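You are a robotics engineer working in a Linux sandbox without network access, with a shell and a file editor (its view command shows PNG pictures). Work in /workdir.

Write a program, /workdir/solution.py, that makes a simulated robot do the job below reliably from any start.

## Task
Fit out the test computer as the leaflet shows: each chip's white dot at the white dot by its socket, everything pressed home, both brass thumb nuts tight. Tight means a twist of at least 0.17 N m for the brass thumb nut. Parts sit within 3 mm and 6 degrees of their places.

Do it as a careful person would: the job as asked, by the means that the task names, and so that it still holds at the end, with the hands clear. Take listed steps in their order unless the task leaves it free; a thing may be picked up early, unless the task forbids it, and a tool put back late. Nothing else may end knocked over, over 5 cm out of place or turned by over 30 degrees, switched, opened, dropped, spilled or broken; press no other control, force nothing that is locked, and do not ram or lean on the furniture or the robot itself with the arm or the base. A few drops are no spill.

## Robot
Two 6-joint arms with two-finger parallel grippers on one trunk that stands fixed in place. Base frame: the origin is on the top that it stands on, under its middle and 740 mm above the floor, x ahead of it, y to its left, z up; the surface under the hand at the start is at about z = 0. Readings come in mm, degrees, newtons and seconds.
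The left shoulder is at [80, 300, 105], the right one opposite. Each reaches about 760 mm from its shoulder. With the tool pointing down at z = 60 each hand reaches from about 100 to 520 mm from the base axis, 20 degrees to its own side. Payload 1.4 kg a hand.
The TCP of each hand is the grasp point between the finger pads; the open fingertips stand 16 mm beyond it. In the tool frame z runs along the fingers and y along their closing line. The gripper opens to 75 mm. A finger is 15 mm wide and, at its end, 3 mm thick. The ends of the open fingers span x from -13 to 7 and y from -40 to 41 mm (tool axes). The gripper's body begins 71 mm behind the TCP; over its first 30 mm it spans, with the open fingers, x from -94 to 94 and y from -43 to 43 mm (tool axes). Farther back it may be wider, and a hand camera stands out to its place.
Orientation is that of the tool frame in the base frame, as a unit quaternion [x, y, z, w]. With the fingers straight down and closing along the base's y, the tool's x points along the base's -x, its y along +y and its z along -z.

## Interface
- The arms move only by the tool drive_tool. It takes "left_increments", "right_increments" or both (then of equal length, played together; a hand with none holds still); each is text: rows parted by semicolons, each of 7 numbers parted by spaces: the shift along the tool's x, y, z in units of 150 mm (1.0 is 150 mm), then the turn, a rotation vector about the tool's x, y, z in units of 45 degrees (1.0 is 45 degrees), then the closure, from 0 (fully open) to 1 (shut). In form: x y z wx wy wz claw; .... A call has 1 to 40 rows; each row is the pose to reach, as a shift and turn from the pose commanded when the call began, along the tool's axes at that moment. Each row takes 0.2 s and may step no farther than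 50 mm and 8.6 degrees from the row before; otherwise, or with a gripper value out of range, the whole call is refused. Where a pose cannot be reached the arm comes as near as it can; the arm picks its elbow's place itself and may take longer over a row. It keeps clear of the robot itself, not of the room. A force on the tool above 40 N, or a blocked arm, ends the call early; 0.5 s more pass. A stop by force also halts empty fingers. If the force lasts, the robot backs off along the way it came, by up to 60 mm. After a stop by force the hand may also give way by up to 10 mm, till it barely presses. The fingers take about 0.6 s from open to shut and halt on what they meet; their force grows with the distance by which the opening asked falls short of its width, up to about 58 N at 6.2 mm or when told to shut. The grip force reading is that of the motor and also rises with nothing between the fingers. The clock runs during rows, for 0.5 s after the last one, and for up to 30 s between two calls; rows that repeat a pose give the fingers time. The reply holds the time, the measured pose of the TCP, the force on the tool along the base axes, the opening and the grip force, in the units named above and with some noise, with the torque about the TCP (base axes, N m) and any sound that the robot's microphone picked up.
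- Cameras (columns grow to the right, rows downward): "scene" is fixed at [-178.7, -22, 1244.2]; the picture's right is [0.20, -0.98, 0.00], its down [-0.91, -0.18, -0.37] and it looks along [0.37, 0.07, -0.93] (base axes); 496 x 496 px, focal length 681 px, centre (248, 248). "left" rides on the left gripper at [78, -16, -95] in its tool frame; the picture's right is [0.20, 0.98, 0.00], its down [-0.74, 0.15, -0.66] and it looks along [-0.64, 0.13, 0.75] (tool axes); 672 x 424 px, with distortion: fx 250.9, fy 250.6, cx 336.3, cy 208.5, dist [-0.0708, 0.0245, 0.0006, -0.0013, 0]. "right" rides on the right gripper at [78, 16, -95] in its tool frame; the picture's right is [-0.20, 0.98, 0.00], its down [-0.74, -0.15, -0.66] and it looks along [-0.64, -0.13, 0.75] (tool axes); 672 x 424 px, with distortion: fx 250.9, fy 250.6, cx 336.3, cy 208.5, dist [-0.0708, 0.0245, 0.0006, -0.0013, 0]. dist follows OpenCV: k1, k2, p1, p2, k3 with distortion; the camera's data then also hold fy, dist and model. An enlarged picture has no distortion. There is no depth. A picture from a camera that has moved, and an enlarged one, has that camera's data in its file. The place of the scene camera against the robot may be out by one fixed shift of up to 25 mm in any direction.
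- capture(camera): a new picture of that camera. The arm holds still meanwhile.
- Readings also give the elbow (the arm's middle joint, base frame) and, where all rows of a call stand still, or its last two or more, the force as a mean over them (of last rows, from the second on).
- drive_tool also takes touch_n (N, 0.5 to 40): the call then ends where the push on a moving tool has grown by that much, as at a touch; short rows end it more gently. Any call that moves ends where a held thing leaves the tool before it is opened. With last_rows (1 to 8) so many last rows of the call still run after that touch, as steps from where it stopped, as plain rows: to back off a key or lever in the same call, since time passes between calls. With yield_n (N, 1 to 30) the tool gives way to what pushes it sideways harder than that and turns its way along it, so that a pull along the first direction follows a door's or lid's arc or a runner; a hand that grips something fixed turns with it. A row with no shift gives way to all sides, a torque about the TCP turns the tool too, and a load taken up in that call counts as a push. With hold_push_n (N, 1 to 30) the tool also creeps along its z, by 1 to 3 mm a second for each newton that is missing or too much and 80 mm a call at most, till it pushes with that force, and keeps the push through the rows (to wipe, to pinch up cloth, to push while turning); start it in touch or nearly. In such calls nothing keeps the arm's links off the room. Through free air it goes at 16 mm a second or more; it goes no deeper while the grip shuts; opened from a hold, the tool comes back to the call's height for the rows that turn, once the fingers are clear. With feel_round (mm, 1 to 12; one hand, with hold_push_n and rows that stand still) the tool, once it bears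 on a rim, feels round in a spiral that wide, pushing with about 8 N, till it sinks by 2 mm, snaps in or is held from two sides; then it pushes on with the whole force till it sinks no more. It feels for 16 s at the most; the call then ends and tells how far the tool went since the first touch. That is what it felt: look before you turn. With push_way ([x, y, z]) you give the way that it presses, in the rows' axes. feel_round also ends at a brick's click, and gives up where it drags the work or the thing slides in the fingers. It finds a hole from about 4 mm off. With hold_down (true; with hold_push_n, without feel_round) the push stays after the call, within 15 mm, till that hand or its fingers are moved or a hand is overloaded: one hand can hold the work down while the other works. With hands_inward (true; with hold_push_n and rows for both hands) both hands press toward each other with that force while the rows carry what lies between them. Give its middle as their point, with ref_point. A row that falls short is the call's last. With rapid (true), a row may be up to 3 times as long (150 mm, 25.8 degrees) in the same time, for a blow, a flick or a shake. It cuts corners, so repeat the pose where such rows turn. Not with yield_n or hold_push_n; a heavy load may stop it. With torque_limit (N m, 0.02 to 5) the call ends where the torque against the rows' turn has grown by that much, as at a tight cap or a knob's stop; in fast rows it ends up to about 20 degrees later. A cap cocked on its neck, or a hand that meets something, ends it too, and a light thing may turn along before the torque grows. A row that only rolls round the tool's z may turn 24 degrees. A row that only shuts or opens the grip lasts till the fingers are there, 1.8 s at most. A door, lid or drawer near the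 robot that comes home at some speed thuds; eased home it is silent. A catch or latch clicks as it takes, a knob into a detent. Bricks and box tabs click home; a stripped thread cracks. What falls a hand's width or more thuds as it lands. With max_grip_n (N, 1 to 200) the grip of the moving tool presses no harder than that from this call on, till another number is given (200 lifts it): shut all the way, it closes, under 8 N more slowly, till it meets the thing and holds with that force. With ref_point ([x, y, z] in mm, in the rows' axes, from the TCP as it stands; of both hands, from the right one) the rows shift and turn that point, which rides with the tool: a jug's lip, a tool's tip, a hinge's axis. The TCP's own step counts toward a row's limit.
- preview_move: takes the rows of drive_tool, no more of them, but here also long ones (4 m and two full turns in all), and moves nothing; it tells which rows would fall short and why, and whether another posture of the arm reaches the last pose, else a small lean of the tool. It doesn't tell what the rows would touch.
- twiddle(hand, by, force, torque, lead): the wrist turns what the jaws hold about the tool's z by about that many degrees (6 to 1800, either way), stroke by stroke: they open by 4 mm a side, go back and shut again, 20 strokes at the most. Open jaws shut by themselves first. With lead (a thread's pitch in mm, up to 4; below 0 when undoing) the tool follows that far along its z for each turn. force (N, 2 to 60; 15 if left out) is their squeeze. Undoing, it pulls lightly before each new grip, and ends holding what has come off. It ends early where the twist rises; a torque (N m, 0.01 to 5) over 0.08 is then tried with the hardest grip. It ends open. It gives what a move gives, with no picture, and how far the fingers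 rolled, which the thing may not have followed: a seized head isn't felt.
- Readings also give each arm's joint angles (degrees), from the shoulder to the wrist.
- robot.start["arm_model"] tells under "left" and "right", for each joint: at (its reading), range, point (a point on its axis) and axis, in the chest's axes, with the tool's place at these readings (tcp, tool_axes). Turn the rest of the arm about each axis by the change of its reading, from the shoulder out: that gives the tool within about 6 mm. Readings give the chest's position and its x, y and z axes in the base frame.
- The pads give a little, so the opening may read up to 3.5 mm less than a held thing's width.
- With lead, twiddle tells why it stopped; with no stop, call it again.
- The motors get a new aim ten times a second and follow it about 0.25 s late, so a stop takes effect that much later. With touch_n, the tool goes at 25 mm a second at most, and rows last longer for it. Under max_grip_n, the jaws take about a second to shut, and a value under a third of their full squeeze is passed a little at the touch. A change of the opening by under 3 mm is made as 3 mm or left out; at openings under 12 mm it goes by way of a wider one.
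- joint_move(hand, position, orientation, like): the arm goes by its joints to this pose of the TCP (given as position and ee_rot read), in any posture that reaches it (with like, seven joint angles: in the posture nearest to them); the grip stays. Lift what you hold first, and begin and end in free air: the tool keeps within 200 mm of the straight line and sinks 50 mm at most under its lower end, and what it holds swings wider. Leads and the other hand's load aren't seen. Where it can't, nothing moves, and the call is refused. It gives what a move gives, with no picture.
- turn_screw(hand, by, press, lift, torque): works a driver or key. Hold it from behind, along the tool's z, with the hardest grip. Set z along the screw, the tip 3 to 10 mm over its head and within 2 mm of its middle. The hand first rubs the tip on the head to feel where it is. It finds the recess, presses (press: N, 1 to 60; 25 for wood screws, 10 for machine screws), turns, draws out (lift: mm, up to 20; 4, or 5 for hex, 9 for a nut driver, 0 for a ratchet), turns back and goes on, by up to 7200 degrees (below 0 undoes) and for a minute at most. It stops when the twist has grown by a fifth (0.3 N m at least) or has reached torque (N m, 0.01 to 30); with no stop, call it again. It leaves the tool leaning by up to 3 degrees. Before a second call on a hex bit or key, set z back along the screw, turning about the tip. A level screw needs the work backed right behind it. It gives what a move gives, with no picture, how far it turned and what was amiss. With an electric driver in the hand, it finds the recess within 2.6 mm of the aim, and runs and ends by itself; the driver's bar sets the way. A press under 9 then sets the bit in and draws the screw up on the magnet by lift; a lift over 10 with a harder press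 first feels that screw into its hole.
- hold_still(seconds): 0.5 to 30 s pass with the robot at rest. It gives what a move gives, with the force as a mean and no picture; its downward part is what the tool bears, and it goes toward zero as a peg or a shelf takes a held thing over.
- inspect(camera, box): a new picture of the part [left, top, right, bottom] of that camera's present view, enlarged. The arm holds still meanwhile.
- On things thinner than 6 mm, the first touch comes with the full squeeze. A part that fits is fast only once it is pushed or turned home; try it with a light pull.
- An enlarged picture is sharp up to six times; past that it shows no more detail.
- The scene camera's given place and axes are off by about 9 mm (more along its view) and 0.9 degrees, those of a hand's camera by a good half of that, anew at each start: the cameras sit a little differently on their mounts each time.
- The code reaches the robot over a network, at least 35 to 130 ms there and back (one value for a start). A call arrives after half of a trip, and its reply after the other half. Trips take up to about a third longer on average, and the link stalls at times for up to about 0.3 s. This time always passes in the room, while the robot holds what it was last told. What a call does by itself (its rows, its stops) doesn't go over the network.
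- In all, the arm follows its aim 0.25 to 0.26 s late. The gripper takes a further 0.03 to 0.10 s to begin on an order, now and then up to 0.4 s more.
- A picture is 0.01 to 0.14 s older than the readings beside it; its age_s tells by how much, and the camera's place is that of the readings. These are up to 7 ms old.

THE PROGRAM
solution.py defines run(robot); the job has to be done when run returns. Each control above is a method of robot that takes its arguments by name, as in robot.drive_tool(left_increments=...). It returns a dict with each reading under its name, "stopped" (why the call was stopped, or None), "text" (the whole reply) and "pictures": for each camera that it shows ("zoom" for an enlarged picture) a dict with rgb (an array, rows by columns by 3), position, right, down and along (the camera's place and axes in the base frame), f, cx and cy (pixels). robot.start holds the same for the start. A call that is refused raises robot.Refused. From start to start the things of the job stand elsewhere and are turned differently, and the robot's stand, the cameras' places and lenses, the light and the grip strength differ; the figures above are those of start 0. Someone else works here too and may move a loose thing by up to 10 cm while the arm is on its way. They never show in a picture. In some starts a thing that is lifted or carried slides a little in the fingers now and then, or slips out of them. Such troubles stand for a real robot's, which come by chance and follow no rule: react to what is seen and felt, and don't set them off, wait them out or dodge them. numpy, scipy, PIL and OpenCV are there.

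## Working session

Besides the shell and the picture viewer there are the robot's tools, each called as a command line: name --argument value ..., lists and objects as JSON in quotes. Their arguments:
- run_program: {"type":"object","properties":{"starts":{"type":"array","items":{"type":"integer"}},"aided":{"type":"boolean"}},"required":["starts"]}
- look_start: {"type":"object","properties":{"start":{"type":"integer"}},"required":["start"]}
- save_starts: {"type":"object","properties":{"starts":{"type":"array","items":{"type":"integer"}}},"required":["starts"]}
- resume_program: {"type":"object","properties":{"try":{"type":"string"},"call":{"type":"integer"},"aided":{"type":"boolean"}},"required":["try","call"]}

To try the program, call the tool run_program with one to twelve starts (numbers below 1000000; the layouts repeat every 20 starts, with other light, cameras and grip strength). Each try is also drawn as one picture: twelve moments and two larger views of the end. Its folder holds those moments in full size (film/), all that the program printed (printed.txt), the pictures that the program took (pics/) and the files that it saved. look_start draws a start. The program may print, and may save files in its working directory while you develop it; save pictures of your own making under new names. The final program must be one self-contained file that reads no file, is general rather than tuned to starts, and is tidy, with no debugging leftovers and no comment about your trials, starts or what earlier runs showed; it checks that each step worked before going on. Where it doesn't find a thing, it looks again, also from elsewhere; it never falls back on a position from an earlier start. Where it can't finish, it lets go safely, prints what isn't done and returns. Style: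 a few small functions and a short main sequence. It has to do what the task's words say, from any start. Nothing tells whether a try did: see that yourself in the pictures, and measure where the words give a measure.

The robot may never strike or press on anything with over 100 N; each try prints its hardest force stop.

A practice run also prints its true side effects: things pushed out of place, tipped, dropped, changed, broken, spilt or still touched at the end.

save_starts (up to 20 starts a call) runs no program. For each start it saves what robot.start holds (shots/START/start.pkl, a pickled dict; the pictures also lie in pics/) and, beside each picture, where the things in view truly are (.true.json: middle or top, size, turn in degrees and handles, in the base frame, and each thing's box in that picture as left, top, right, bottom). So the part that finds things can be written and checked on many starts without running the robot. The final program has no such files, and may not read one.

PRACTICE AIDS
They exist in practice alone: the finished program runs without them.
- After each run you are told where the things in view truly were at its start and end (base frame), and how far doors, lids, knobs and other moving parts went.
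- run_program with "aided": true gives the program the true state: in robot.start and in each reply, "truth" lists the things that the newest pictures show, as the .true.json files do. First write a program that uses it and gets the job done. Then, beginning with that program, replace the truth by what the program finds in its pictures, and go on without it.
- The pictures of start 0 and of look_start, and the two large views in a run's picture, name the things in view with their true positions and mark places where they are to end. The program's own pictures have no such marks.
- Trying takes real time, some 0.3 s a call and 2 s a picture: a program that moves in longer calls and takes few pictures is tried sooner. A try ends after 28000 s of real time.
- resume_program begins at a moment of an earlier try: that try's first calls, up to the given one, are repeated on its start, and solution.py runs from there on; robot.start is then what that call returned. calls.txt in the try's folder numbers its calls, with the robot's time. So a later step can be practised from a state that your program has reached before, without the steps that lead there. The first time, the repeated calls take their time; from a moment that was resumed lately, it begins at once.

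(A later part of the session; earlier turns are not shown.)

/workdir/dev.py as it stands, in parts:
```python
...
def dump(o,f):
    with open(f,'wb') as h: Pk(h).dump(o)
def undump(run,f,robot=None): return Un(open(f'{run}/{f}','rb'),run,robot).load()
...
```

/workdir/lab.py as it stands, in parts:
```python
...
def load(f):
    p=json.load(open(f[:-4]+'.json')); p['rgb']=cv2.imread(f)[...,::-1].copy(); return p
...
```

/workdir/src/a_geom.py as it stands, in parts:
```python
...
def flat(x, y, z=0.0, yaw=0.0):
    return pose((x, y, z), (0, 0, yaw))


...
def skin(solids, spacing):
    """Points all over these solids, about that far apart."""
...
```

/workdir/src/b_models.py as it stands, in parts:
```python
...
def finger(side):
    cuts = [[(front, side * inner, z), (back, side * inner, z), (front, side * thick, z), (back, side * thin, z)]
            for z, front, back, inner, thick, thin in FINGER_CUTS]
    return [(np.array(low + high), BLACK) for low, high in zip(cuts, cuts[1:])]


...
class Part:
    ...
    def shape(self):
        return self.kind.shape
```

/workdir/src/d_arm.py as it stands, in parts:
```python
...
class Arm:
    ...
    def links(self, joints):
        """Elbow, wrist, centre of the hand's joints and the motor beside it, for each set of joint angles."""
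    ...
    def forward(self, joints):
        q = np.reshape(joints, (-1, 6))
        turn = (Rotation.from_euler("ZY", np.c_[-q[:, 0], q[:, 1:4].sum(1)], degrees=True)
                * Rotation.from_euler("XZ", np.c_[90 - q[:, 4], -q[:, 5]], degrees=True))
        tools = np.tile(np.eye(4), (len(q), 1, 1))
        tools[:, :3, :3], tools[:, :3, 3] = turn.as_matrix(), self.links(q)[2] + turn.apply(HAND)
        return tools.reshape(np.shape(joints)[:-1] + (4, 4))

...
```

```bash
cd /workdir; cat src/i_seat.py src/j_main.py
```

```text
# ---------------------------------------------------------------- seating

NUDGES = (0, 0), (0, 0), (0, 0.7), (0, -0.7), (0.9, 0), (-0.9, 0)


def see_board(cell, arm, seat):
    """An enlarged picture of a seat; where the board does not show well in it, a wider one."""
    def around(span):
        return carry(seat, list(itertools.product((-span, span), (10 - span, span - 10), (0, PCB - seat[2, 3]))))

    with contextlib.suppress(Lost):
        return sight(cell, arm, cell.board, around(40))
    sight(cell, arm, cell.board, around(120), (12, 12, 3, 1, 1, 4))
    return sight(cell, arm, cell.board, around(40), least=0.3)


def stand_up(cell, arm):
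    """Swings a fuse that was picked up lying into line with the fingers: held lightly, it is wiped up along a post."""
    part, angle = arm.held, lean(inv(arm.held.in_hand))
    side, reach, hold = np.sign(angle), FUSE_HEAD[2, 3] * abs(np.sin(np.radians(angle))), upright(inv(part.in_hand))
    way = np.array([flat(side * away, 0, height) for away, height in ((reach + 8, -14), (reach + 4, -24), (0, 0), (12, 8))])
    walls = np.array([cell.board.pose @ flat(*post, 60, yaw) @ flat(side * 6.9, 0) for post in POSTS for yaw in range(30, 360, 60)])
    wall = walls[hurdle(arm, walls[:, None] @ way @ hold, cell.relief(), arm.width).argmin()]
    cell.travel(arm, arm.inverse(wall @ way[0] @ hold))
    see_held(cell, arm, see_board(cell, arm, wall))
    hold = upright(inv(part.pose) @ arm.tool)
    arm.settle(wall @ way[1] @ hold, within=1)
    arm.grip(0, 3)
    aways = []
    for push in range(9, 45, 3):
        arm.follow([wall @ flat(side * (reach - push), 0, min(push - 30, 2)) @ hold])
        aways.append(side * (inv(wall) @ arm.tool @ inv(hold))[0, 3])
        log("wipe", push, (inv(wall) @ arm.tool @ inv(hold))[:3, 3], arm.force, arm.reply[arm.side + "_grasp_force"], arm.width, [t for t in truth("fuse") if t[1][0] > 30])
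        if sum(away < 2.5 for away in aways) > 2:
            break
    arm.grip(0, 50)
    arm.follow([wall @ flat(side * (aways[-1] - 3), 0, 2) @ hold])
    picture = see_board(cell, arm, wall)
    rest = wall @ flat(0, 0, (inv(wall) @ arm.tool @ inv(hold))[2, 3])
    found = fit(picture, [Thing(FUSE.shape, rest)], arm.hand(picture) + cell.things(part), (0.15, 1.5, 2, 1, 1, 1), rest @ FUSE_HEAD, 8)
    part.in_hand = inv(arm.tool) @ found.motion @ rest
    log("stood", lean(inv(part.in_hand)), gap(inv(hold), part.in_hand), found.score, [t for t in truth("fuse") if t[1][0] > 30])
    arm.slide(wall[:3, :3] @ way[3, :3, 3])


def line_up(cell, arm, goal):
    """Brings the held part to this pose by sight."""
    part = arm.held
    for within in (0.7, 0.7, 0.8, 0.9, 1.1, 1.5, 2.5):
        see_held(cell, arm, see_board(cell, arm, goal))
        feet = corners_of(part)[::2]
        miss = carry(goal @ inv(part.pose), feet) - feet
        log("miss", gap(part.pose, goal), "in hand", gap(arm.tool @ part.in_hand, part.pose))
        if norm(miss * (1, 1, 0.25), axis=1).max() < within:
            return
        arm.settle(goal @ inv(part.pose) @ arm.tool, carry(inv(arm.tool), feet), 0.55, 4)
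    raise Trouble(f"the {part.kind.name} can't be lined up")


def proud(part, seat):
    """How far the higher end of a part stands out of its seat."""
    ends = part.shape.bounds[0, :, :1] * (1, 0, 0)
    return carry(inv(seat) @ part.pose, ends)[:, 2].max()


def insert(cell, arm, seat):
    """Lets the held part down into its seat and pushes it in; where it lands on the rim, it tries a little beside."""
    part, kind = arm.held, arm.held.kind
    for nudge in NUDGES:
        line_up(cell, arm, seat @ flat(*nudge, kind.depth + 4.5))
        arm.slide((0, 0, -proud(part, seat) - 2), 2)
        for force in (kind.push, kind.push + 7) if kind.push else (3,):
            arm.press(force, part.in_hand[:3, 3])
            if kind.depth < 3:
                return
            see_held(cell, arm, see_board(cell, arm, seat))
            log("pushed", force, proud(part, seat), gap(seat, part.pose), arm.force)
            if proud(part, seat) < kind.home:
                return
        if proud(part, seat) < 2.5:
            return
        arm.slide((0, 0, kind.depth + 8))
    raise Trouble(f"the {kind.name} does not go in")


def start_nut(cell, arm, seat):
    """Sets the held nut on its stud and gives it a first turn, till it stays there under a light pull."""
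    nut, yaws = arm.held, np.arange(0, -91, -7.5)
    for nudge in (0, 0, 1.5, -1.5, 3, -3):
        line_up(cell, arm, seat @ flat(nudge, 0, NUT.depth + 4.5))
        tools = np.array([seat @ flat(nudge, 0, NUT.depth - 1, yaw) @ inv(nut.pose) @ arm.tool for yaw in yaws])
        arm.slide((0, 0, NUT.depth - 1 - proud(nut, seat)), 2)
        arm.follow(tools, 4)
        arm.follow(raised(tools[-1:], 11))
        see_held(cell, arm, see_board(cell, arm, seat))
        log("pushed", -4, proud(nut, seat), gap(seat, nut.pose), truth("nut"))
        if proud(nut, seat) < NUT.depth + 1:
            arm.follow(tools[-1:])
            return
        arm.follow(raised(tools[::-1], 11))
    raise Trouble("the thumb nut does not take")


def press_top(cell, arm, part, seat, force):
    """Presses on the middle of a part with the shut fingertips."""
    tips, top = carry(part.grip, [(7, 0, 16), (-5, 0, 16)]), np.array([0, 0, part.kind.height + 5])
    tool = pose(top - (tips[tips[:, 2].argmin()] if np.ptp(tips[:, 2]) > 1 else tips.mean(0))) @ part.grip
    arm.grip(0, 30)
    if norm(gap(arm.tool, seat @ tool)[:3]) > 45:
        cell.travel(arm, arm.inverse(raised(seat @ tool, 20)))
        see_board(cell, arm, seat)
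    arm.settle(seat @ tool, tries=2)
    arm.slide((0, 0, -9), 2)
    arm.press(force, carry(inv(tool), top))
    arm.slide((0, 0, 30))


def see_seated(cell, arm, part, seat, doubt=(0.4, 0.4, 2, 1, 1, 0.4)):
    """Looks at a part that has been let go at its seat. Tells how well it shows there."""
    part.pose = seat
    picture = see_board(cell, arm, seat)
    found = fit(picture, [part], arm.hand(picture) + cell.things(part), doubt, tries=6)
    part.pose = found.motion @ seat
    log("seen at seat", found.score, proud(part, seat), gap(seat, part.pose))
    return found.score


def check_seated(cell, arm, part, seat):
    """How far a part stands out of its seat; where it does not show well, it is looked at from elsewhere."""
    for _ in range(4):
        if see_seated(cell, arm, part, seat) > 0.4:
            return proud(part, seat)
        cell.look_elsewhere(arm, carry(seat, (0, 0, part.kind.height / 2)))
    raise Lost(part)


def press_home(cell, arm, part, seat):
    arm.slide((0, 0, 25))
    height = check_seated(cell, arm, part, seat)
    for force in (29, 33) if part.kind in (*CHIPS, SINK) else ():
        press_top(cell, arm, part, seat, force)
        height = check_seated(cell, arm, part, seat)
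        if height < 0.6:
            break
    if height > part.kind.home:
        raise Trouble(f"the {part.kind.name} is not home")


def tighten(arm, tools, idle):
    """Turns through these poses with the full grip, a little at a time. Tells whether the twist has risen enough."""
    arm.grip(0)
    twists = []
    for first in range(0, len(tools) - 2, 2):
        arm.follow(tools[first:first + 3], 1)
        twists.append(arm.twist - idle)
        log("tighten", first, twists[-1] > 0.24, idle, twists[-1], arm.width, arm.reply[arm.side + "_grasp_force"], gap(tools[first + 2], arm.tool), truth("nut"))
        if twists[-1] > 0.24 or sum(twist > 0.15 for twist in twists) > 2:
            return arm.width > 0.8 * NUT.width
    return False


def screw_on(cell, arm, nut, seat):
    """Runs a nut that is on its stud down with light strokes, and tightens it till the twist has risen in two grips."""
    def tools(angles, height):
        return np.array([seat @ flat(0, 0, height, yaw) @ nut.grip for yaw in angles])

    yaws, heights, idle, tight = np.arange(-202.5, 203, 7.5), [NUT.depth - 1.5], [], 0
    free = np.isfinite(hurdle(arm, np.stack([tools(yaws, 0), tools(yaws, 8)], 1), cell.relief(nut), NUT.width + 11))
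    stroke = yaws[(yaws > yaws[~free & (yaws < -90)].max(initial=-999)) & (yaws < yaws[~free & (yaws > 0)].min(initial=999))]
    log("stroke", stroke[0], stroke[-1])
    while tight < 2:
        if len(idle) > 4000 / np.ptp(stroke):
            raise Trouble("the thumb nut does not get tight")
        arm.follow(tools(stroke, heights[-1]))
        if see_seated(cell, arm, nut, raised(seat, heights[-1]), (0.3, 0.3, 1.5, 0.3, 0.3, 0.1)) < 0.25:
            raise Lost(nut)
        heights.append(max(proud(nut, seat), 0))
        arm.settle(tools(stroke[-1:], heights[-1])[0], tries=2)
        if len(idle) < 2 or 0.7 < heights[-1] < heights[-4:][0] - 0.4:
            arm.grip(0, 15)
            arm.follow(tools(stroke[::-1], heights[-1]), 1)
            log("ran", heights[-1], arm.width, arm.twist, truth("nut"))
        else:
            tight += tighten(arm, tools(stroke[::-1], heights[-1]), np.median(idle))
        idle.append(arm.twist)
        arm.grip(NUT.width + 11)
    arm.slide((0, 0, 25))


# ---------------------------------------------------------------- the job

def set_up(cell):
    score, cell.board.pose = find_board(cell.scene, [], (300, 100), 450, (10, 10, 0.3, 0.1, 0.1, 4))
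    if score < 0.2:
        cell.scene = Picture(cell.robot.capture(camera="scene")["pictures"]["scene"])
        score, cell.board.pose = find_board(cell.scene, [], (300, 100), 450, (10, 10, 0.3, 0.1, 0.1, 4))
    if cell.board.pose is None:
        raise Trouble("the board is not in sight")
    for arm in cell.arms:
        cell.calibrate(arm)
    cell.take_up(cell.arms[0])
    survey(cell, lambda: not missing(cell), cell.board.pose[:3, 3])


def fetch(cell, kind, place):
    """Gets a part of this kind into the hand that can seat it. Tells its place, as turned to suit the grip."""
    for _ in range(4):
        move, direct = choose(cell, kind, cell.board.pose @ place)
        log("MOVE", kind.name, move.arm.side, direct, move.cost, gap(np.eye(4), move.start), "tilt", turn_of(flat(0, 0, 0, 90 - heading(move.grip[:, 1])) @ move.grip @ pose(turn=(0, 180, 0)))[1], move.grip[:3, 3])
        pick(cell, move)
        if not direct:
            put_down(cell, move.arm, move.goal)
            continue
        if move.part.kind is LYING_FUSE:
            move.part.kind, move.part.in_hand = FUSE, move.part.in_hand @ LIE
            stand_up(cell, move.arm)
        return inv(cell.board.pose) @ move.goal
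    raise Trouble(f"the {kind.name} can't be brought to its seat")


def fit_part(cell, kind, place):
    """Fits one part, or goes on with the one that is in the hand."""
    if not cell.active.held:
        cell.bound_for = fetch(cell, kind, place)
    arm, part, seat = cell.active, cell.active.held, cell.board.pose @ cell.bound_for
    cell.travel(arm, arm.inverse(raised(seat, kind.depth + 14) @ inv(part.in_hand)))
    (start_nut if kind is NUT else insert)(cell, arm, seat)
    let_go(arm)
    (screw_on if kind is NUT else press_home)(cell, arm, part, seat)
    part.holder = cell.board


def set_aside(cell, arm):
    """Puts the held part down on the table. One that can't stand there is forgotten."""
    part, relief = arm.held, cell.relief()
    places = np.array([flat(*place, yaw) for place in free_places(cell, arm)[:12] for yaw in range(0, 360, 30)])
    costs = hurdle(arm, np.array([raised(places, height) for height in (0, 14)]).swapaxes(0, 1) @ inv(part.in_hand), relief, arm.width + 12)
    put_down(cell, arm, places[costs.argmin()])
    if part.kind in (FUSE, MEMORY, *CARDS):
        cell.parts.remove(part)


def find_board_again(cell, arm):
    for _ in range(6):
        cell.look_elsewhere(arm, cell.board.pose[:3, 3], (300, 380))
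        picture = arm.look(corners_of(cell.board, 120))
        score, place = find_board(picture, arm.hand(picture), cell.board.pose[:2, 3], 220, (4, 4, 2, 0.6, 0.6, 4))
        if score > 0.45:
            cell.shift(cell.board, place @ inv(cell.board.pose))
            return
    raise Trouble("the board is not in sight")


def recover(cell, trouble):
    """Backs off, frees the hand unless it is worth another try, and looks for whatever is no longer where it was."""
    arm, gone = cell.active, getattr(trouble, "thing", None)
    around = arm.tool[:3, 3]
    if arm.held and arm.width < 0.15 * arm.held.kind.width:
        gone, arm.held = arm.held, None
    if not arm.held:
        arm.grip(max(arm.width, 12) + 10)
    arm.drive(arm.sweep([above(arm, arm.joints, 25)], 4))
    if gone is cell.board:
        return find_board_again(cell, arm)
    if arm.held and arm.held.kind in (MEMORY, *CARDS):
        return
    if arm.held:
        set_aside(cell, arm)
    cell.parts = [part for part in cell.parts if gone is None or gone not in (part, part.holder)]
    cell.holders = [holder for holder in cell.holders if holder is not gone]
    survey(cell, lambda: not missing(cell), around)


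def do_step(cell, kind, place):
    for cell.setbacks in range(6):
        try:
            return fit_part(cell, kind, place)
        except (Trouble, cell.robot.Refused) as trouble:
            log("TROUBLE", repr(trouble)[:80])
            with contextlib.suppress(Trouble, cell.robot.Refused):
                recover(cell, trouble)
    raise Trouble(f"the {kind.name} can't be fitted")


def stand_back(cell):
    arm = cell.active
    with contextlib.suppress(Trouble, cell.robot.Refused):
        if arm.held:
            set_aside(cell, arm)
    with contextlib.suppress(Trouble, cell.robot.Refused):
        arm.grip(max(arm.width, 30))
        cell.park(arm)


def run(robot):
    cell, left = Cell(robot), list(SEATS)
    try:
        set_up(cell)
        while left:
            do_step(cell, *left[0])
            left.pop(0)
        print("Done: every part is home and both thumb nuts are tight.")
    except (Trouble, robot.Refused) as trouble:
        print(f"Stopped: {trouble}. Not fitted: {', '.join(kind.name for kind, _ in left)}.")
    if cell.board.pose is not None:
        stand_back(cell)
```

```bash
cd /workdir; cat src/g_survey.py; cat feas.py; cat t34.py; cat t37.py
```

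```text
# ---------------------------------------------------------------- finding things

AREA = np.array([(u, v, 0) for u in range(-385, 386, 35) for v in range(-370, 191, 35)])
LOOKOUTS = np.array([(swing, *bend, pitch, yaw, roll) for swing, bend, pitch, yaw, roll in itertools.product(
    range(-140, 141, 20), ((-20, 85), (-15, 120), (0, 90), (15, 90), (25, 60), (35, 60)), (35, 60, 83), (70, 90, 110), (-100, -50, 0, 50, 100))])


def fitted_as(part):
    return FUSE if part.kind is LYING_FUSE else part.kind


def missing(cell):
    """The holders and kinds of parts that are yet to be found."""
    wanted = Counter(kind for kind, _ in SEATS) - Counter(map(fitted_as, cell.parts))
    return [shape for shape in (TRAY, RACK) if all(holder.shape is not shape for holder in cell.holders)] + list(wanted.elements())


def in_view(arm, cameras, points):
    """For each camera pose and point, from 0 to 1: how well the point shows past the fingers."""
    offsets = points - cameras[:, None, :3, 3]
    x, y, z = np.moveaxis(offsets @ cameras[:, :3, :3], -1, 0)
    distance, (wide, high) = norm(offsets, axis=2), arm.lens.centre / arm.lens.f * 0.9
    shown = (abs(x) < wide * z) & (abs(y) < high * z) & ((y < -0.15 * z) | (abs(x) > 0.8 * z))
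    return shown * np.clip((520 - distance) / 120, 0, 1) * np.clip(-offsets[..., 2] / distance / 0.2 - 2.8, 0, 1)


def resting(relief, part, eye):
    """The poses along the line of sight in which a part would rest on what is there, the nearest to this one first."""
    ray = part.pose[:3, 3] - eye
    shifts = np.outer(np.arange(-25, 25, 0.25), ray / -ray[2])
    sunk = np.r_[False, relief.intrusion(carry(part.pose, part.kind.skin) + shifts[1:, None], 0) > 0.3, True]
    return [pose(shift) @ part.pose for shift in sorted(shifts[np.diff(sunk.astype(int)) > 0], key=norm)]


def alone(relief, part):
    """Whether a part lies on the table, with nothing beside it that it could lean on."""
    return part.pose[2, 3] < 1 and relief.intrusion(carry(raised(part.pose, -part.pose[2, 3]), part.kind.skin), 1) <= MARGINS[1] + 2


def admit(cell, part):
    """Adds a part to the known ones, if such a one is missing and there is room for it."""
    if fitted_as(part) in missing(cell) and all(within(part, other, (0.5, 0.5, -1)).mean() < 0.1 for other in cell.parts):
        log("FOUND", part.kind.name, "stock" if part.holder else "loose", gap(np.eye(4), inv(part.holder.pose) @ part.pose if part.holder else part.pose))
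        cell.parts.append(part)


def middle_of(kind):
    return pose(kind.shape.bounds[0].mean(0))


def fit_holder(cell, arm, holder, doubt):
    picture = arm.look(corners_of(holder, 3 * doubt))
    found = fit(picture, [holder, Thing(COVER[holder.shape], holder.pose)], arm.hand(picture) + cell.things(holder),
                (doubt, doubt, 0.5, 0.3, 0.3, doubt * 0.6), tries=10, enough=0.8)
    return picture, found


def find_holder(cell, arm, holder, least):
    _, found = fit_holder(cell, arm, holder, 7)
    if found.score > least and found.count > 150:
        cell.shift(holder, found.motion)
        cell.holders.append(holder)


def find_stock(cell, arm, holder, least):
    """Looks for the missing parts in the places that this holder has for them."""
    picture, found = fit_holder(cell, arm, holder, 3)
    if found.score < 0.65 or found.count < 100:
        return
    picture.pose = cell.shift(holder, found.motion) @ inv(found.motion) @ picture.pose
    others, wanted = arm.hand(picture) + cell.things(), missing(cell)
    guesses = [Part(kind, holder.pose @ place, holder) for kind, place in STOCK[holder.shape] if kind in wanted]
    fits = [(fit(picture, [part], others, PLAY[holder.shape]), part) for part in guesses]
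    for found, part in sorted(fits, key=lambda pair: -pair[0].score):
        part.pose = found.motion @ part.pose
        if found.score > least and found.count > 40 and right_colour(picture, part, arm.hand(picture) + cell.things()):
            log("score", part.kind.name, found.score, found.count)
            admit(cell, part)


def fit_loose(cell, arm, picture, part, guesses):
    """Gives the part the pose that fits best, from guesses with their doubt and its frame, either way round.

    Tells the score, and by how much the other way round falls short of it."""
    others, middle, ways = arm.hand(picture) + cell.things(part), middle_of(part.kind), []
    for turn in (0, 180) if part.kind in (LYING_FUSE, *CHIPS) else (0,):
        fits = []
        for guess, doubt, frame in guesses:
            guess = guess @ middle @ flat(0, 0, 0, turn) @ inv(middle)
            found = fit(picture, [Thing(part.shape, guess)], others, doubt, frame, 8, 0.85)
            fits.append((found.score * (found.count > 25), found.motion @ guess))
        ways.append(max(fits, key=lambda pair: pair[0]))
    score, part.pose = max(ways, key=lambda pair: pair[0])
    log("score", part.kind.name, [round(way[0], 2) for way in ways], gap(np.eye(4), part.pose))
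    return score * right_colour(picture, part, others), abs(score - (min(way[0] for way in ways) if ways[1:] else 0))


def in_full_view(arm, picture, part):
    pixels = picture.pixels(carry(part.pose, part.kind.skin))
    return np.mean(picture.holds(pixels) & (cast(picture, pixels, arm.hand(picture))[2] < 0)) > 0.85


def find_loose(cell, arm, part, least):
    """Looks closely at a place where a part may lie: flat on the table, else on or against another thing."""
    picture, relief, middle = arm.look(corners_of(part, 15)), Relief(cell.things()), middle_of(part.kind)
    span, part.seen_from = 0.6 * np.ptp(part.kind.skin, axis=0).max() + 15, picture.pose[:3, 3]
    _, part.pose = next(spot(picture, part.shape, part.pose @ flat(*middle[:2, 3]), span, 0.7), (0, part.pose))
    if in_full_view(arm, picture, part):
        guesses = [(guess, (3, 3, 3, *[0.5 if alone(relief, Part(part.kind, guess)) else 12] * 2, 6), guess @ middle)
                   for guess in resting(relief, part, part.seen_from)[:3]]
        if fit_loose(cell, arm, picture, part, guesses)[0] > least - 0.2:
            part.pose = resting(relief, part, part.seen_from)[0]
            admit(cell, part)


def parallax(part, eyes):
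    """The sine of the angle between the first line of sight to a part and those from these places."""
    first, rays = part.seen_from - part.pose[:3, 3], eyes - part.pose[:3, 3]
    return norm(np.cross(first, rays), axis=-1) / norm(first) / norm(rays, axis=-1)


def confirm(cell, arm, part, least):
    """A second look at a loose part, from elsewhere, tells how far off along the first line of sight it lies."""
    picture, middle = arm.look(corners_of(part, 15)), part.pose @ middle_of(part.kind)
    if not in_full_view(arm, picture, part):
        return
    frame = pose(middle[:3, 3], Rotation.align_vectors([part.seen_from - middle[:3, 3]], [(0, 0, 1)])[0].as_rotvec(degrees=True))
    relief = Relief(cell.things(part))
    level = alone(relief, part)
    guess = (part.pose, (4, 4, 2, 0.5, 0.5, 4), middle) if level else (part.pose, (1.5, 1.5, 7, 8, 8, 8), frame)
    score, lead = fit_loose(cell, arm, picture, part, [guess])
    if score < least - 0.25:
        log("DROPPED", part.kind.name)
        cell.parts.remove(part)
        return
    rest = resting(relief, part, picture.pose[:3, 3])[0]
    part.pose = rest if level or part.pose[2, 3] - rest[2, 3] < 2.5 else part.pose
    part.seen_from = None if lead > 0.1 else picture.pose[:3, 3]
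    log("CONFIRMED", part.kind.name, level, gap(np.eye(4), part.pose))


def candidates(cell, arm, picture, shape, turn):
    """Likely places on the table that no known thing accounts for."""
    screens = arm.hand(picture) + [Thing(ROOM, cell.board.pose), Thing(STANDS, np.eye(4))]
    for score, place in itertools.islice(spot(picture, shape, cell.board.pose @ flat(0, -90), 480, 2, turn), 30):
        middle = carry(place, shape.bounds[0].mean(0))
        near = norm(carry(cell.board.pose, AREA) - middle, axis=1).min() < 35 and norm(middle - picture.pose[:3, 3]) < 520
        _, paint, (seen,) = cast(picture, picture.pixels(middle[None]), screens + cell.things())
        on_top = seen >= len(screens) and score > 0.3 and likeness(np.log(paint[0, :3] + DARK), shape.paints[0]) < 0.3
        if score > 0.15 and near and (seen < 0 or on_top):
            log("candidate", score, middle, seen)
            yield place


def unsure(cell):
    return [part for part in cell.parts if part.seen_from is not None]


def lacking(cell):
    """The known holders that may hold a missing part."""
    return [holder for holder in cell.holders if any(kind in missing(cell) for kind, _ in STOCK[holder.shape])]


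def search(cell, arm, least):
    """Looks for all that is missing in the present view; a fit has to have about the least score."""
    picture = arm.true_view(arm.robot.inspect(camera=arm.side, box=[0, 0, *map(int, arm.lens.size)])["pictures"]["zoom"])
    found = fit(picture, [cell.board], arm.hand(picture) + cell.things(cell.board), (2, 2, 2, 0.7, 0.7, 0.7), picture.pose, 4)
    if found.score > 0.5 and found.count > 60:
        arm.drift, picture.pose = inv(found.motion) @ arm.drift, inv(found.motion) @ picture.pose
    for shape in (RACK, TRAY):
        for place in itertools.islice(candidates(cell, arm, picture, shape, 45), 3 * (shape in missing(cell))):
            if shape in missing(cell):
                find_holder(cell, arm, Thing(shape, place), least)
    for holder in cell.holders:
        shown = in_view(arm, picture.pose[None], carry(holder.pose, holder.shape.points[::20])).mean()
        if shown > 0.3:
            find_stock(cell, arm, holder, least)
        if shown > 0.7:
            cell.searched.add(holder.shape)
    for part in unsure(cell):
        if in_view(arm, picture.pose[None], part.pose[None, :3, 3]) > 0.7 and parallax(part, picture.pose[:3, 3]) > 0.3:
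            confirm(cell, arm, part, least)
    for kind in (BAR, SINK, NUT, FUSE, *CHIPS * (TRAY in cell.searched)):
        loose = LYING_FUSE if kind is FUSE else kind
        for place in itertools.islice(candidates(cell, arm, picture, loose.shape, 90), 3 * (kind in missing(cell))):
            if kind in missing(cell):
                find_loose(cell, arm, Part(loose, place), least)


def survey(cell, enough, around):
    """Looks over the table from one place after another, first around this point, till enough() holds."""
    points = carry(cell.board.pose, AREA)
    need = 0.1 + np.exp(-(norm(points - around, axis=1) / 250) ** 2)
    lookouts = list(itertools.product(cell.arms, LOOKOUTS))
    cameras = np.concatenate([arm.forward(LOOKOUTS) @ arm.mount for arm in cell.arms])
    views, eyes, fresh = in_view(cell.arms[0], cameras, points), cameras[:, :3, 3], np.ones(len(cameras))
    for count in range(20):
        if enough() and not unsure(cell):
            return
        focus = sum(0.8 ** count * (norm(points - holder.pose[:3, 3], axis=1) < 100) for holder in lacking(cell))
        merit = views @ (need + focus) * (not enough())
        for part in unsure(cell):
            shown = in_view(cell.arms[0], cameras, corners_of(part, 15)).min(1) * np.clip(parallax(part, eyes) / 0.15 - 2, 0, 1)
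            merit += shown * 2000 / norm(eyes - part.pose[:3, 3], axis=1)
        merit *= fresh * np.repeat((1, 0.7) if cell.active.side == "right" else (1, 0.4), len(LOOKOUTS))
        relief = cell.relief()
        best = next(k for k in np.argsort(-merit) if intrusion(lookouts[k][0], lookouts[k][1][None], relief, OPENING, wide=True)[0] == 0)
        arm, joints = lookouts[best]
        fresh *= 1 - np.exp(-(norm(eyes - eyes[best], axis=1) / 30) ** 2)
        cell.take_up(arm)
        if cell.try_travel(arm, joints):
            log("LOOKOUT", arm.side, joints)
            search(cell, arm, max(0.8 - 0.02 * count, 0.6))
            need *= 1 - 0.75 * views[best]
from dev import *
import sys
G['log']=lambda *a:None
def tilt(move): return turn_of(flat(0,0,0,90-heading(move.grip[:,1]))@move.grip@pose(turn=(0,180,0)))[1]
for run in sorted(sum([glob.glob(f'runs/{a}') for a in sys.argv[1:]],[])):
    f=sorted(glob.glob(run+'/cell_*.pkl'),key=lambda f:int(f.split('_')[-1][:-4]))
    cell=undump(run,os.path.basename(f[1 if '040' in run else 0])); o=[]; t=time.time(); cell.active=cell.arms[0]; cell.setbacks=0; cell.chance=np.random.default_rng(0)
    for kind,place in SEATS[:int(os.environ.get('N',18))]:
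        seat=cell.board.pose@place; s=kind.name[:3]+':'
        try:
            for k in range(3):
                move,direct=choose(cell,kind,seat); s+=f"{move.arm.side[0]}{move.cost:.0f}/{tilt(move):.0f}{'*' if abs(move.grip[1,1])<.99 else ''}"
                if direct: break
                s+='>'; move.part.pose=move.goal; move.part.holder=None
            p=move.part; p.kind=kind; p.pose=move.goal; p.holder=cell.board
        except (Trouble,ValueError) as e: s+='FAIL'
        o.append(s)
    print(run[5:],' '.join(o),'%.0fs'%(time.time()-t),flush=True)
from dev import *
import re
D=pickle.load(open('runs/042_start19/D.pkl','rb'))
print(D[0][4][:900]); 
R=[]
for Q,op,par,rs,text in D:
    m=[(int(a),b) for a,b in re.findall(r'row (\d+): ([^;]*)',text)]
    m=[(a-4,b) for a,b in m if a>3]
    R.append((m[0] if m else None))
print(Counter(r and r[1] for r in R))
pickle.dump(R,open('v/R.pkl','wb'))
for tilt in (-30,-20,-10,0,10,20,30,38,45):
    L=sorted((int(par[1]),int(par[3]),int(rs[r[0]]) if r else -int(rs[-1])) for (Q,op,par,rs,text),r in zip(D,R) if par[2]==tilt and par[3]<=40 and -50<par[0])
    print(tilt,' '.join('%d:%d'%(a,c) for a,b,c in L))
from dev import *
D=pickle.load(open('runs/042_start19/D.pkl','rb')); R=pickle.load(open('v/R.pkl','rb'))
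arm=undump('runs/041_start19',os.path.basename(sorted(glob.glob('runs/041_start19/cell_*.pkl'))[0])).arms[0]
S=[((Q[r[0]]+Q[r[0]-1])/2,op,par,rs[r[0]]) for (Q,op,par,rs,text),r in zip(D,R) if r and r[0]>0]
Q=np.array([s[0] for s in S]); op=(1-np.array([s[1] for s in S]))*75; par=np.array([s[2] for s in S]); rad=np.array([s[3] for s in S])
T=arm.forward(Q); elbow=arm.links(Q)[0]
W=np.array([inv(flat(60,300,0,-q[0])) for q in Q]); T=W@T; elbow=np.einsum('nij,nj->ni',W[:,:3,:3],elbow)+W[:,:3,3]
def seg(P,a,b):
    s=np.clip(((P-a)*(b-a)).sum(-1)/(((b-a)**2).sum(-1)+1e-9),0,1); return norm(P-a-s[...,None]*(b-a),axis=-1)
def place(pts): return np.einsum('nij,nkj->nki',T[:,:3,:3],np.broadcast_to(pts,(len(T),)+pts.shape[-2:]))+T[:,None,:3,3]

Tf=arm.forward(Q)
def placef(pts): return np.einsum('nij,nkj->nki',Tf[:,:3,:3],np.broadcast_to(pts,(len(T),)+pts.shape[-2:]))+Tf[:,None,:3,3]
g=np.array(list(itertools.product(np.linspace(-1,1,4),repeat=3))); g=g[abs(g).max(1)==1]
def model(x,parts=False):
    hx,hy,hz,r2,r3,sx,sy=x[:7]; B=x[7:].reshape(-1,6); pts=(B[:,None,:3]+B[:,None,3:]*g).reshape(-1,3); P=place(pts); F=placef(pts)
    o=abs(F-(58,300,0))-(hx,hy,hz)
    d=np.stack([norm(np.maximum(o,0),axis=-1)+np.minimum(o.max(-1),0)-10,seg(P,np.array([20,0,105.]),elbow[:,None])-r2,
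      seg(P,np.array([sx,-sy,105]),np.array([sx,sy,105.]))-r3],-1).reshape(len(T),len(B),-1,3).min(2)
    return d.reshape(len(T),-1) if parts else d.min((1,2))
best=None; rng=np.random.default_rng(0)
sp0=np.array([(82,-16,-105,14,22,20),(-42,0,-80,50,45,18),(-5,0,-20,8,20,30)],float)
for k in range(8):
    x0=np.r_[40,105,67,35,45,20,10,sp0.ravel()]
    x1=x0+np.r_[rng.normal(size=7)*(5,10,10,3,3,3,5),(rng.normal(size=sp0.shape)*4).ravel()]*(k>0)
    r=least_squares(lambda x:np.r_[model(x),(x-x0)*.1],x1,loss='soft_l1',f_scale=2,max_nfev=30)
    if best is None or r.cost<best.cost: best=r
x=best.x; e=model(x); print(x[:7]); print(x[7:].reshape(-1,6)); print(np.percentile(e,[0,2,10,50,90,98,100])); print(np.bincount(model(x,True).argmin(1),minlength=9).reshape(-1,3).T)
for i in np.argsort(-abs(e))[:12]: print(par[i].astype(int),rad[i],int(op[i]),e[i].round(1),Tf[i,:3,3].astype(int),Q[i].astype(int))
```

```bash
cd /workdir; cat solution.py | head -50; cat > t38.py <<'E'
from dev import *
import re
D=pickle.load(open('runs/054_start9/D.pkl','rb'))
print(D[0][4][:600]); print(D[300][4][:600])
R=[]
for Q,side,par,rs,text in D:
    m=[(int(a),b) for a,b in re.findall(r'row (\d+): ([^;]*)',text)]
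    m=[(a-4,b) for a,b in m if a>3]
    R.append((m[0] if m else None))
print(Counter(r and r[1] for r in R))
pickle.dump(R,open('v/R2.pkl','wb'))
for side in ('left','right'):
  for tilt in sorted({d[2][2] for d in D}):
    L=sorted((int(par[1]),int(par[3]),int(rs[r[0]]) if r else -int(rs[-1])) for (Q,s,par,rs,text),r in zip(D,R) if par[2]==tilt and s==side)
    print(side,tilt,' '.join('%d:%d'%(a,c) for a,b,c in L))
E
python t38.py
```

```text
import sys; sys.path.insert(0,'/workdir')
from dev import *
def body(robot):
    arms=[Arm(robot,s) for s in ('left','right')]; rng=np.random.default_rng(2); D=[]
    for a in arms: a.grip(30); a.drive(a.sweep([PARKED]))
    for side,n in ((0,260),(1,400)):
      arm=arms[side]; q0=np.array([0,10,100,65,90,0.]) if side==0 else np.array([-60,40,70,60,90,0.]); arm.drive(arm.sweep([q0]))
      while len(D)<n:
        bearing=rng.uniform(-70,60); yaw=rng.uniform(-115,115) if side==0 else rng.uniform(0,180)-bearing; tilt=rng.choice([0,0,-10,10,20,-20,30,30,-30,38,45] if side==0 else [-20,-30,-38,-46]); z=rng.choice([16,16,20,35,45])
        d=np.exp(1j*np.radians(bearing)); rs=np.arange(200,40,-5.); foot=arms[0].foot
        T=np.array([flat((foot+r*d).real,(foot+r*d).imag,z,bearing+yaw)@pose(turn=(0,180+tilt,0)) for r in rs]); Q=arm.inverse(T); ok=arm.slack(Q)>1
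        if ok.sum()<8: continue
        i=np.flatnonzero(ok); i=i[i-i[0]==np.arange(len(i))]; T,Q=T[i],Q[i]
        S=inv(arm.told)@np.concatenate([arm.forward(np.linspace(q0,Q[0],5)[1:-1]),T])
        o=robot.r.preview_move(**{arm.side+'_increments':';'.join(' '.join('%.5f'%v for v in np.r_[s[:3,3]/150,turn_of(s)/45,.6]) for s in S)}); D.append((Q,side,(bearing,yaw,tilt,z),rs[i],o['text']))
      arm.drive(arm.sweep([PARKED]))
    pickle.dump(D,open('D.pkl','wb'))
def run(robot): harness(robot,body)
left hand would fall short: row 23, 24, 25, 26, 27, 28, 29, 30, 31, 32, 33, 34, 35 (row 23: the arm would meet the robot's body; short by 4.0 mm and 0.0 degrees; no clear posture reaches the last pose from here)
right hand would fall short: row 18, 19, 20, 21, 22, 23, 24, 25, 26, 27, 28, 29 (row 18: the arm would meet the other arm; short by 7.0 mm and 0.0 degrees; no clear posture reaches the last pose from here)
Counter({"the arm would meet the robot's body": 327, 'the arm would meet the other arm': 58, None: 15})
left -46 
left -38 
left -30 
left -20 
left -10 
left 0 
left 10 
left 20 
left 30 
left 38 
left 45 
right -46 
right -38 
right -30 
right -20 
right -10 
right 0 
right 10 
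right 20 
right 30 
right 38 
right 45 
```

```bash
cd /workdir; sed -i "s/for side in ('left','right')/for side in (0,1)/" t38.py; python t38.py | tail -22
```

```text
0 -46 
0 -38 
0 -30 -87:105 -82:105 -80:105 -77:110 -73:110 -60:115 -40:125 -20:200 -19:195 -13:200 -13:200 -11:200 16:175 23:140 26:130 27:125 38:120 54:120 87:105 89:-105
0 -20 -106:120 -97:105 -97:105 -90:105 -68:110 -55:115 -50:125 -48:110 -46:145 -34:155 -29:170 -16:195 -11:195 -7:195 -6:195 8:180 18:150 20:145 21:140 24:135 25:125 36:105 47:115 51:115 67:115 72:115 78:110 87:105 88:105 97:115 99:120
0 -10 -108:110 -99:120 -95:105 -84:105 -81:100 -63:110 -55:105 -53:100 -48:135 -40:130 -12:180 -6:185 -3:175 14:150 26:120 28:115 59:105 84:110 97:105 98:105 99:105 111:110
0 0 -99:105 -94:105 -92:115 -89:100 -89:105 -87:100 -87:105 -80:125 -79:100 -77:100 -63:100 -60:95 -60:105 -56:120 -53:105 -53:100 -47:120 -39:130 -35:140 -29:150 -14:155 -10:155 -9:160 -2:155 -1:160 0:155 5:155 10:135 11:130 12:135 14:135 15:130 32:90 33:85 38:85 39:90 40:90 44:90 47:90 48:110 49:95 53:95 55:125 78:105 90:125 93:105 93:135 101:135 101:135 102:110 104:135 111:115 112:115
0 10 -91:105 -84:95 -71:90 -64:95 -52:105 -48:110 -24:140 -21:140 -15:140 -7:135 15:110 41:80 63:95 74:95 91:105
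0 20 -104:105 -92:100 -74:90 -71:90 -64:85 -58:95 -46:105 -30:125 -25:125 -19:125 -10:125 -10:125 -10:115 -1:110 0:105 2:120 5:115 33:90 34:100 35:70 71:95 80:90 83:105 90:100 97:105 109:110
0 30 -111:105 -105:100 -102:145 -101:100 -99:95 -94:120 -93:200 -91:85 -77:85 -66:95 -63:90 -60:100 -59:100 -56:115 -49:95 -46:105 -31:105 -28:105 -24:105 -24:95 -16:105 -13:95 -12:95 -10:105 -9:105 -6:115 -1:90 10:85 22:75 23:75 30:65 37:65 45:55 49:55 54:55 62:60 63:115 75:75 79:125 81:80 90:100 97:100 103:105 106:105 110:120
0 38 -113:125 -112:105 -110:160 -99:140 -92:90 -91:85 -89:85 -82:85 -73:120 -72:95 -57:95 -51:85 -47:90 -26:85 -13:90 2:80 17:65 52:70 75:90 89:90 93:125 95:95 99:100 106:150 107:120
0 45 -109:150 -106:105 -103:200 -102:130 -78:95 -75:95 -72:155 -68:85 -67:105 -65:95 -42:85 -30:80 -25:105 -7:75 6:70 6:70 25:85 26:70 38:50 46:90 93:110 95:75 96:125
1 -46 35:195 35:185 36:135 40:95 41:160 44:140 46:80 47:110 48:95 52:80 53:165 53:170 55:120 55:165 59:150 61:150 84:105 84:100 86:85 91:105 97:105 98:100 102:100 106:80 110:105 117:110 120:100 121:95 142:100 143:125 144:125 145:105 160:105 179:110 182:90 192:-140 218:-130 225:120 229:110
1 -38 58:100 58:130 67:155 68:110 73:145 75:105 79:145 87:130 92:140 93:105 95:105 99:125 101:105 102:115 104:105 114:200 117:110 123:105 127:110 130:115 132:100 147:105 148:105 161:100 171:85 172:95 174:90 175:110 176:110 177:100 188:115 192:95 193:90 201:-115 222:115 236:120
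1 -30 39:175 45:-140 46:-140 52:-145 58:110 68:115 73:140 89:130 90:105 92:110 93:140 96:100 100:135 103:125 112:200 119:115 122:120 123:110 124:195 125:110 131:110 135:125 136:125 140:120 149:125 151:130 155:125 161:105 172:120 175:120 183:-125 198:115 202:110 204:125 223:-160 226:125 234:130
1 -20 58:-125 78:130 84:135 85:105 85:-160 88:105 102:105 107:115 107:130 110:-130 111:-125 117:120 121:-140 125:130 132:130 138:135 143:135 147:135 153:135 160:125 169:130 172:-165 172:115 183:130 191:135 205:125 215:135 224:130
1 -10 
1 0 
1 10 
1 20 
1 30 
1 38 
1 45 
```

```bash
cd /workdir; cat > t39.py <<'E'
from dev import *
D=pickle.load(open('runs/042_start19/D.pkl','rb')); R=pickle.load(open('v/R.pkl','rb'))
D2=pickle.load(open('runs/054_start9/D.pkl','rb')); R2=pickle.load(open('v/R2.pkl','rb'))
arms=undump('runs/041_start19',os.path.basename(sorted(glob.glob('runs/041_start19/cell_*.pkl'))[0])).arms; arm=arms[0]
S=[((Q[r[0]]+Q[r[0]-1])/2,(1-op)*75,par,rs[r[0]]) for (Q,op,par,rs,text),r in zip(D,R) if r and r[0]>0]
n1=len(S)
S+=[((Q[r[0]]+Q[r[0]-1])/2,30,par,rs[r[0]]) for (Q,s,par,rs,text),r in zip(D2,R2) if r and r[0]>0 and s==0]
Q=np.array([s[0] for s in S]); op=np.array([s[1] for s in S]); par=np.array([s[2] for s in S]); rad=np.array([s[3] for s in S])
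print(n1,len(S),Counter(op))
Tf=arm.forward(Q); elbow=arm.links(Q)[0]
W=np.array([inv(flat(60,300,0,-q[0])) for q in Q]); T=W@Tf; elbow=np.einsum('nij,nj->ni',W[:,:3,:3],elbow)+W[:,:3,3]
def seg(P,a,b):
    s=np.clip(((P-a)*(b-a)).sum(-1)/(((b-a)**2).sum(-1)+1e-9),0,1); return norm(P-a-s[...,None]*(b-a),axis=-1)
def place(T,pts): return np.einsum('nij,nkj->nki',T[:,:3,:3],np.broadcast_to(pts,(len(T),)+pts.shape[-2:]))+T[:,None,:3,3]
g=np.array(list(itertools.product(np.linspace(-1,1,4),repeat=3))); g=g[abs(g).max(1)==1]
if __name__=='__main__':
  fing=np.concatenate([np.concatenate([s[0] for s in finger(1)]),skin(finger(1),14)])
  def model(x,parts=False):
    hx,hy,hz,r2,r3,sx,sy,fm,m,cx=x[:10]; B=x[10:].reshape(-1,6); pts=(B[:,None,:3]+B[:,None,3:]*g).reshape(-1,3)
    f=fing+op[:,None,None]/2*np.array([0,1,0]); pts=np.concatenate([np.broadcast_to(pts,(len(T),)+pts.shape),f,f*(1,-1,1)],1)
    P=place(T,pts); F=place(Tf,pts)
    o=abs(F-(cx,300,0))-(hx,hy,hz)
    d=np.stack([norm(np.maximum(o,0),axis=-1)+np.minimum(o.max(-1),0)-m,seg(P,np.array([20,0,105.]),elbow[:,None])-r2,
      seg(P,np.array([sx,-sy,105]),np.array([sx,sy,105.]))-r3],-1); k=len(B)*len(g)
    d=np.concatenate([d[:,:k].reshape(len(T),len(B),-1,3).min(2),d[:,k:].min(1)[:,None]-fm],1)
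    return d.reshape(len(T),-1) if parts else d.min((1,2))
  best=None; rng=np.random.default_rng(0)
  sp0=np.array([(71,-19,-103,14,6,21),(-47,0,-70,47,48,12)],float)
  for k in range(5):
    x0=np.r_[36,98,58,36,50,22,3,0,10,58,sp0.ravel()]
    x1=x0+np.r_[rng.normal(size=10)*(3,5,10,3,3,3,3,1,2,1),(rng.normal(size=sp0.shape)*4).ravel()]*(k>0)
    r=least_squares(lambda x:np.r_[model(x),(x-x0)*.1],x1,loss='soft_l1',f_scale=2,max_nfev=25); print(r.cost)
    if best is None or r.cost<best.cost: best=r
  x=best.x; e=model(x); print(x[:10]); print(x[10:].reshape(-1,6)); print(np.percentile(e,[0,2,10,50,90,98,100])); print(np.bincount(model(x,True).argmin(1),minlength=9).reshape(-1,3).T)
  w=model(x,True).argmin(1)
  for i in np.argsort(-abs(e))[:30]: print(par[i].astype(int),rad[i],int(op[i]),e[i].round(1),divmod(w[i],3),Tf[i,:3,3].astype(int),Q[i].astype(int))
E
time python t39.py
```

```text
410 663 Counter({np.float64(33.75): 267, np.float64(30.0): 253, np.float64(7.499999999999998): 143})
4746.111472502802
1949.1437253153645
2480.227280836928
4795.3144373485775
5193.943332763845
[ 36.44 147.74 127.67  22.87   3.62  64.56 -21.98  -0.7  -34.76 103.33]
[[ 66.49 -18.31 -97.11  21.31  15.77  35.09]
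 [-37.79  -0.01 -58.31  45.45  57.21  26.73]]
[-8.36 -2.79 -1.42  0.16  5.83 10.09 14.02]
[[ 81 185 108]
 [ 51   0   0]
 [ 99 131   8]]
[  0  -3 -20  60] 192.0 33 14.0 (np.int64(0), np.int64(2)) [254 302  60] [  0 -25 139  46  88  -3]
[-52 -12   0  60] 147.0 33 13.6 (np.int64(0), np.int64(2)) [151 181  60] [ 55 -15 133  62  90  -9]
[-36   2   0  60] 137.0 33 13.3 (np.int64(0), np.int64(1)) [172 217  60] [ 35 -18 134  63  90   1]
[-24 105  30  16] 122.0 33 13.1 (np.int64(1), np.int64(0)) [173 248  15] [-27  -9 152  56  66  49]
[42 -7 10 45] 135.0 30 12.7 (np.int64(0), np.int64(2)) [161 392  45] [-39  -7 132  64  90  -4]
[ -1  -2 -20  40] 197.0 33 12.5 (np.int64(0), np.int64(2)) [259 295  40] [  1 -23 142  40  89  -2]
[ -2  -6 -10  16] 185.0 30 11.2 (np.int64(0), np.int64(2)) [247 291  16] [  3 -13 141  42  88  -6]
[-79  74  10  60] 147.0 7 10.8 (np.int64(1), np.int64(0)) [ 88 153  60] [ 56 -15 135  66  82  51]
[-35 -28   0  60] 137.0 33 10.7 (np.int64(0), np.int64(1)) [173 219  60] [ 41 -19 135  63  90 -21]
[  20 -102   20   16] 117.0 7 10.6 (np.int64(1), np.int64(0)) [171 342  16] [ 23 -19 152  57 106 -56]
[ 30  13 -30  40] 187.0 33 10.4 (np.int64(0), np.int64(2)) [223 396  40] [-26 -36 150  36  98  15]
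[-14  42  45  40] 72.0 7 10.3 (np.int64(2), np.int64(0)) [132 281  40] [-14  14 135  74  80   9]
[ 31  -3 -10  45] 175.0 30 10.2 (np.int64(0), np.int64(2)) [211 393  45] [-31 -18 137  51  89  -2]
[-20   4   0  60] 132.0 33 10.1 (np.int64(0), np.int64(1)) [186 253  60] [ 19 -19 135  63  90   3]
[-29 -10  20  35] 115.0 30 9.9 (np.int64(0), np.int64(2)) [162 241  35] [ 34   0 133  66  91  -5]
[-13  -3  20  35] 112.0 33 9.9 (np.int64(0), np.int64(2)) [171 273  35] [ 14   0 133  66  90  -1]
[ 29  58 -30  80] 122.0 7 9.8 (np.int64(1), np.int64(2)) [168 361  80] [ -8 -40 141  73 119  78]
[  0 -56  30  16] 102.0 7 9.5 (np.int64(0), np.int64(2)) [164 299  16] [ 30   4 139  62 102 -22]
[  9 -49  30  45] 95.0 30 9.5 (np.int64(0), np.int64(1)) [156 316  45] [ 17   0 136  71 100 -19]
[-14  58  45  40] 82.0 7 9.3 (np.int64(1), np.int64(0)) [141 278  40] [-23  13 136  73  75  14]
[ 17 -97  20  20] 117.0 33 9.2 (np.int64(1), np.int64(2)) [173 336  20] [ 24 -17 150  58 106 -53]
[-32  -5 -30  60] 207.0 33 9.1 (np.int64(0), np.int64(2)) [237 188  60] [ 30 -32 144  37  86  -5]
[-44  32   0  16] 97.0 33 9.0 (np.int64(1), np.int64(2)) [130 229  16] [ 34 -26 150  56  90  22]
[ 35 -81  38  80] 107.0 33 8.9 (np.int64(1), np.int64(2)) [149 363  80] [ 10  -2 135  79 110 -29]
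[-19 101  30  35] 122.0 7 8.8 (np.int64(1), np.int64(2)) [177 259  34] [-30 -11 147  62  66  47]
[ 19 -89  45  80] 112.0 33 8.8 (np.int64(1), np.int64(2)) [168 337  79] [ 32   1 137  79 115 -28]
[-1  0  0 16] 162.0 33 8.8 (np.int64(0), np.int64(2)) [224 296  16] [  1  -8 137  50  90   0]
[-33 -11   0  80] 127.0 7 8.8 (np.int64(0), np.int64(1)) [168 228  80] [ 36 -21 132  69  90  -8]
[  1   8 -20  45] 180.0 30 8.6 (np.int64(0), np.int64(2)) [242 303  45] [  0 -28 143  44  93   8]
[-30  -1  20  35] 110.0 30 8.6 (np.int64(0), np.int64(1)) [157 243  35] [ 30   0 133  66  90   0]
real	4m31.757s
user	4m23.860s
sys	0m15.529s
```

```bash
cd /workdir; sed -i 's/,(1-op)\*75,par/,75,par/; s/for k in range(5):/for k in range(3):/; s/skin(finger(1),14)/skin(finger(1),25)/; s/\[:30\]/[:16]/' t39.py; time python t39.py
```

```text
410 663 Counter({np.int64(75): 410, np.int64(30): 253})
3195.0072370853286
2709.646360083866
2703.218239998949
[ 38.26 102.98  65.7   35.73  56.66  16.46   0.    -5.07   2.7   60.13]
[[  69.62  -19.08 -102.55   18.47    3.62   19.49]
 [ -48.19    1.05  -66.49   47.08   35.16   13.63]]
[-17.31  -9.07  -4.7    0.03   5.65   9.5   28.56]
[[ 16  28 137]
 [ 50   0   0]
 [169  70 193]]
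[-53 -72  45  35] 155.0 30 28.6 (np.int64(2), np.int64(0)) [154 174  35] [ 88  19 127  71 115 -28]
[-53   8  38  16] 82.0 75 -17.3 (np.int64(2), np.int64(0)) [110 231  16] [ 48  15 134  68  88   2]
[-31 112  20  40] 137.0 75 15.9 (np.int64(2), np.int64(2)) [178 226  40] [ -9 -24 149  62  71  69]
[-44  17  38  20] 72.0 75 -15.5 (np.int64(2), np.int64(0)) [112 247  20] [ 33  12 136  68  86   4]
[-73  50  45  16] 72.0 75 -15.0 (np.int64(2), np.int64(0)) [ 81 228  16] [ 39  18 138  67  78  11]
[-58  52  38  16] 70.0 30 -14.6 (np.int64(2), np.int64(0)) [ 98 238  16] [ 22   9 141  65  79  14]
[ 11 -65  45  16] 95.0 30 13.9 (np.int64(0), np.int64(2)) [155 319  15] [ 28  18 137  66 107 -18]
[-28 100 -10  16] 127.0 75 13.7 (np.int64(2), np.int64(2)) [174 238  16] [ 21 -30 150  60  99  94]
[ -11 -114   45   16] 137.0 75 -13.5 (np.int64(2), np.int64(0)) [196 273  15] [ 70   4 151  53 125 -44]
[ -9 -84 -30  20] 127.0 75 13.2 (np.int64(2), np.int64(2)) [187 279  20] [ -10  -25  148   64   60 -105]
[ 10 -75  45  16] 95.0 30 12.9 (np.int64(0), np.int64(2)) [155 317  15] [ 36  16 140  64 109 -21]
[-46  54  30  16] 55.0 30 -12.9 (np.int64(2), np.int64(0)) [ 99 258  16] [  8  -2 147  63  81  14]
[ 10 -78  45  16] 95.0 30 12.3 (np.int64(0), np.int64(2)) [155 317  15] [ 38  15 141  64 110 -21]
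[  4  86 -20  16] 127.0 75 12.2 (np.int64(2), np.int64(2)) [189 310  16] [  2 -29 150  60 109  93]
[  8 102   0  16] 127.0 75 11.9 (np.int64(2), np.int64(0)) [188 318  16] [-27 -30 151  58  90  83]
[-15  54  45  16] 62.0 75 -11.9 (np.int64(2), np.int64(0)) [122 282  15] [-23  16 140  66  78  11]
real	1m33.111s
user	1m29.653s
sys	0m7.205s
```

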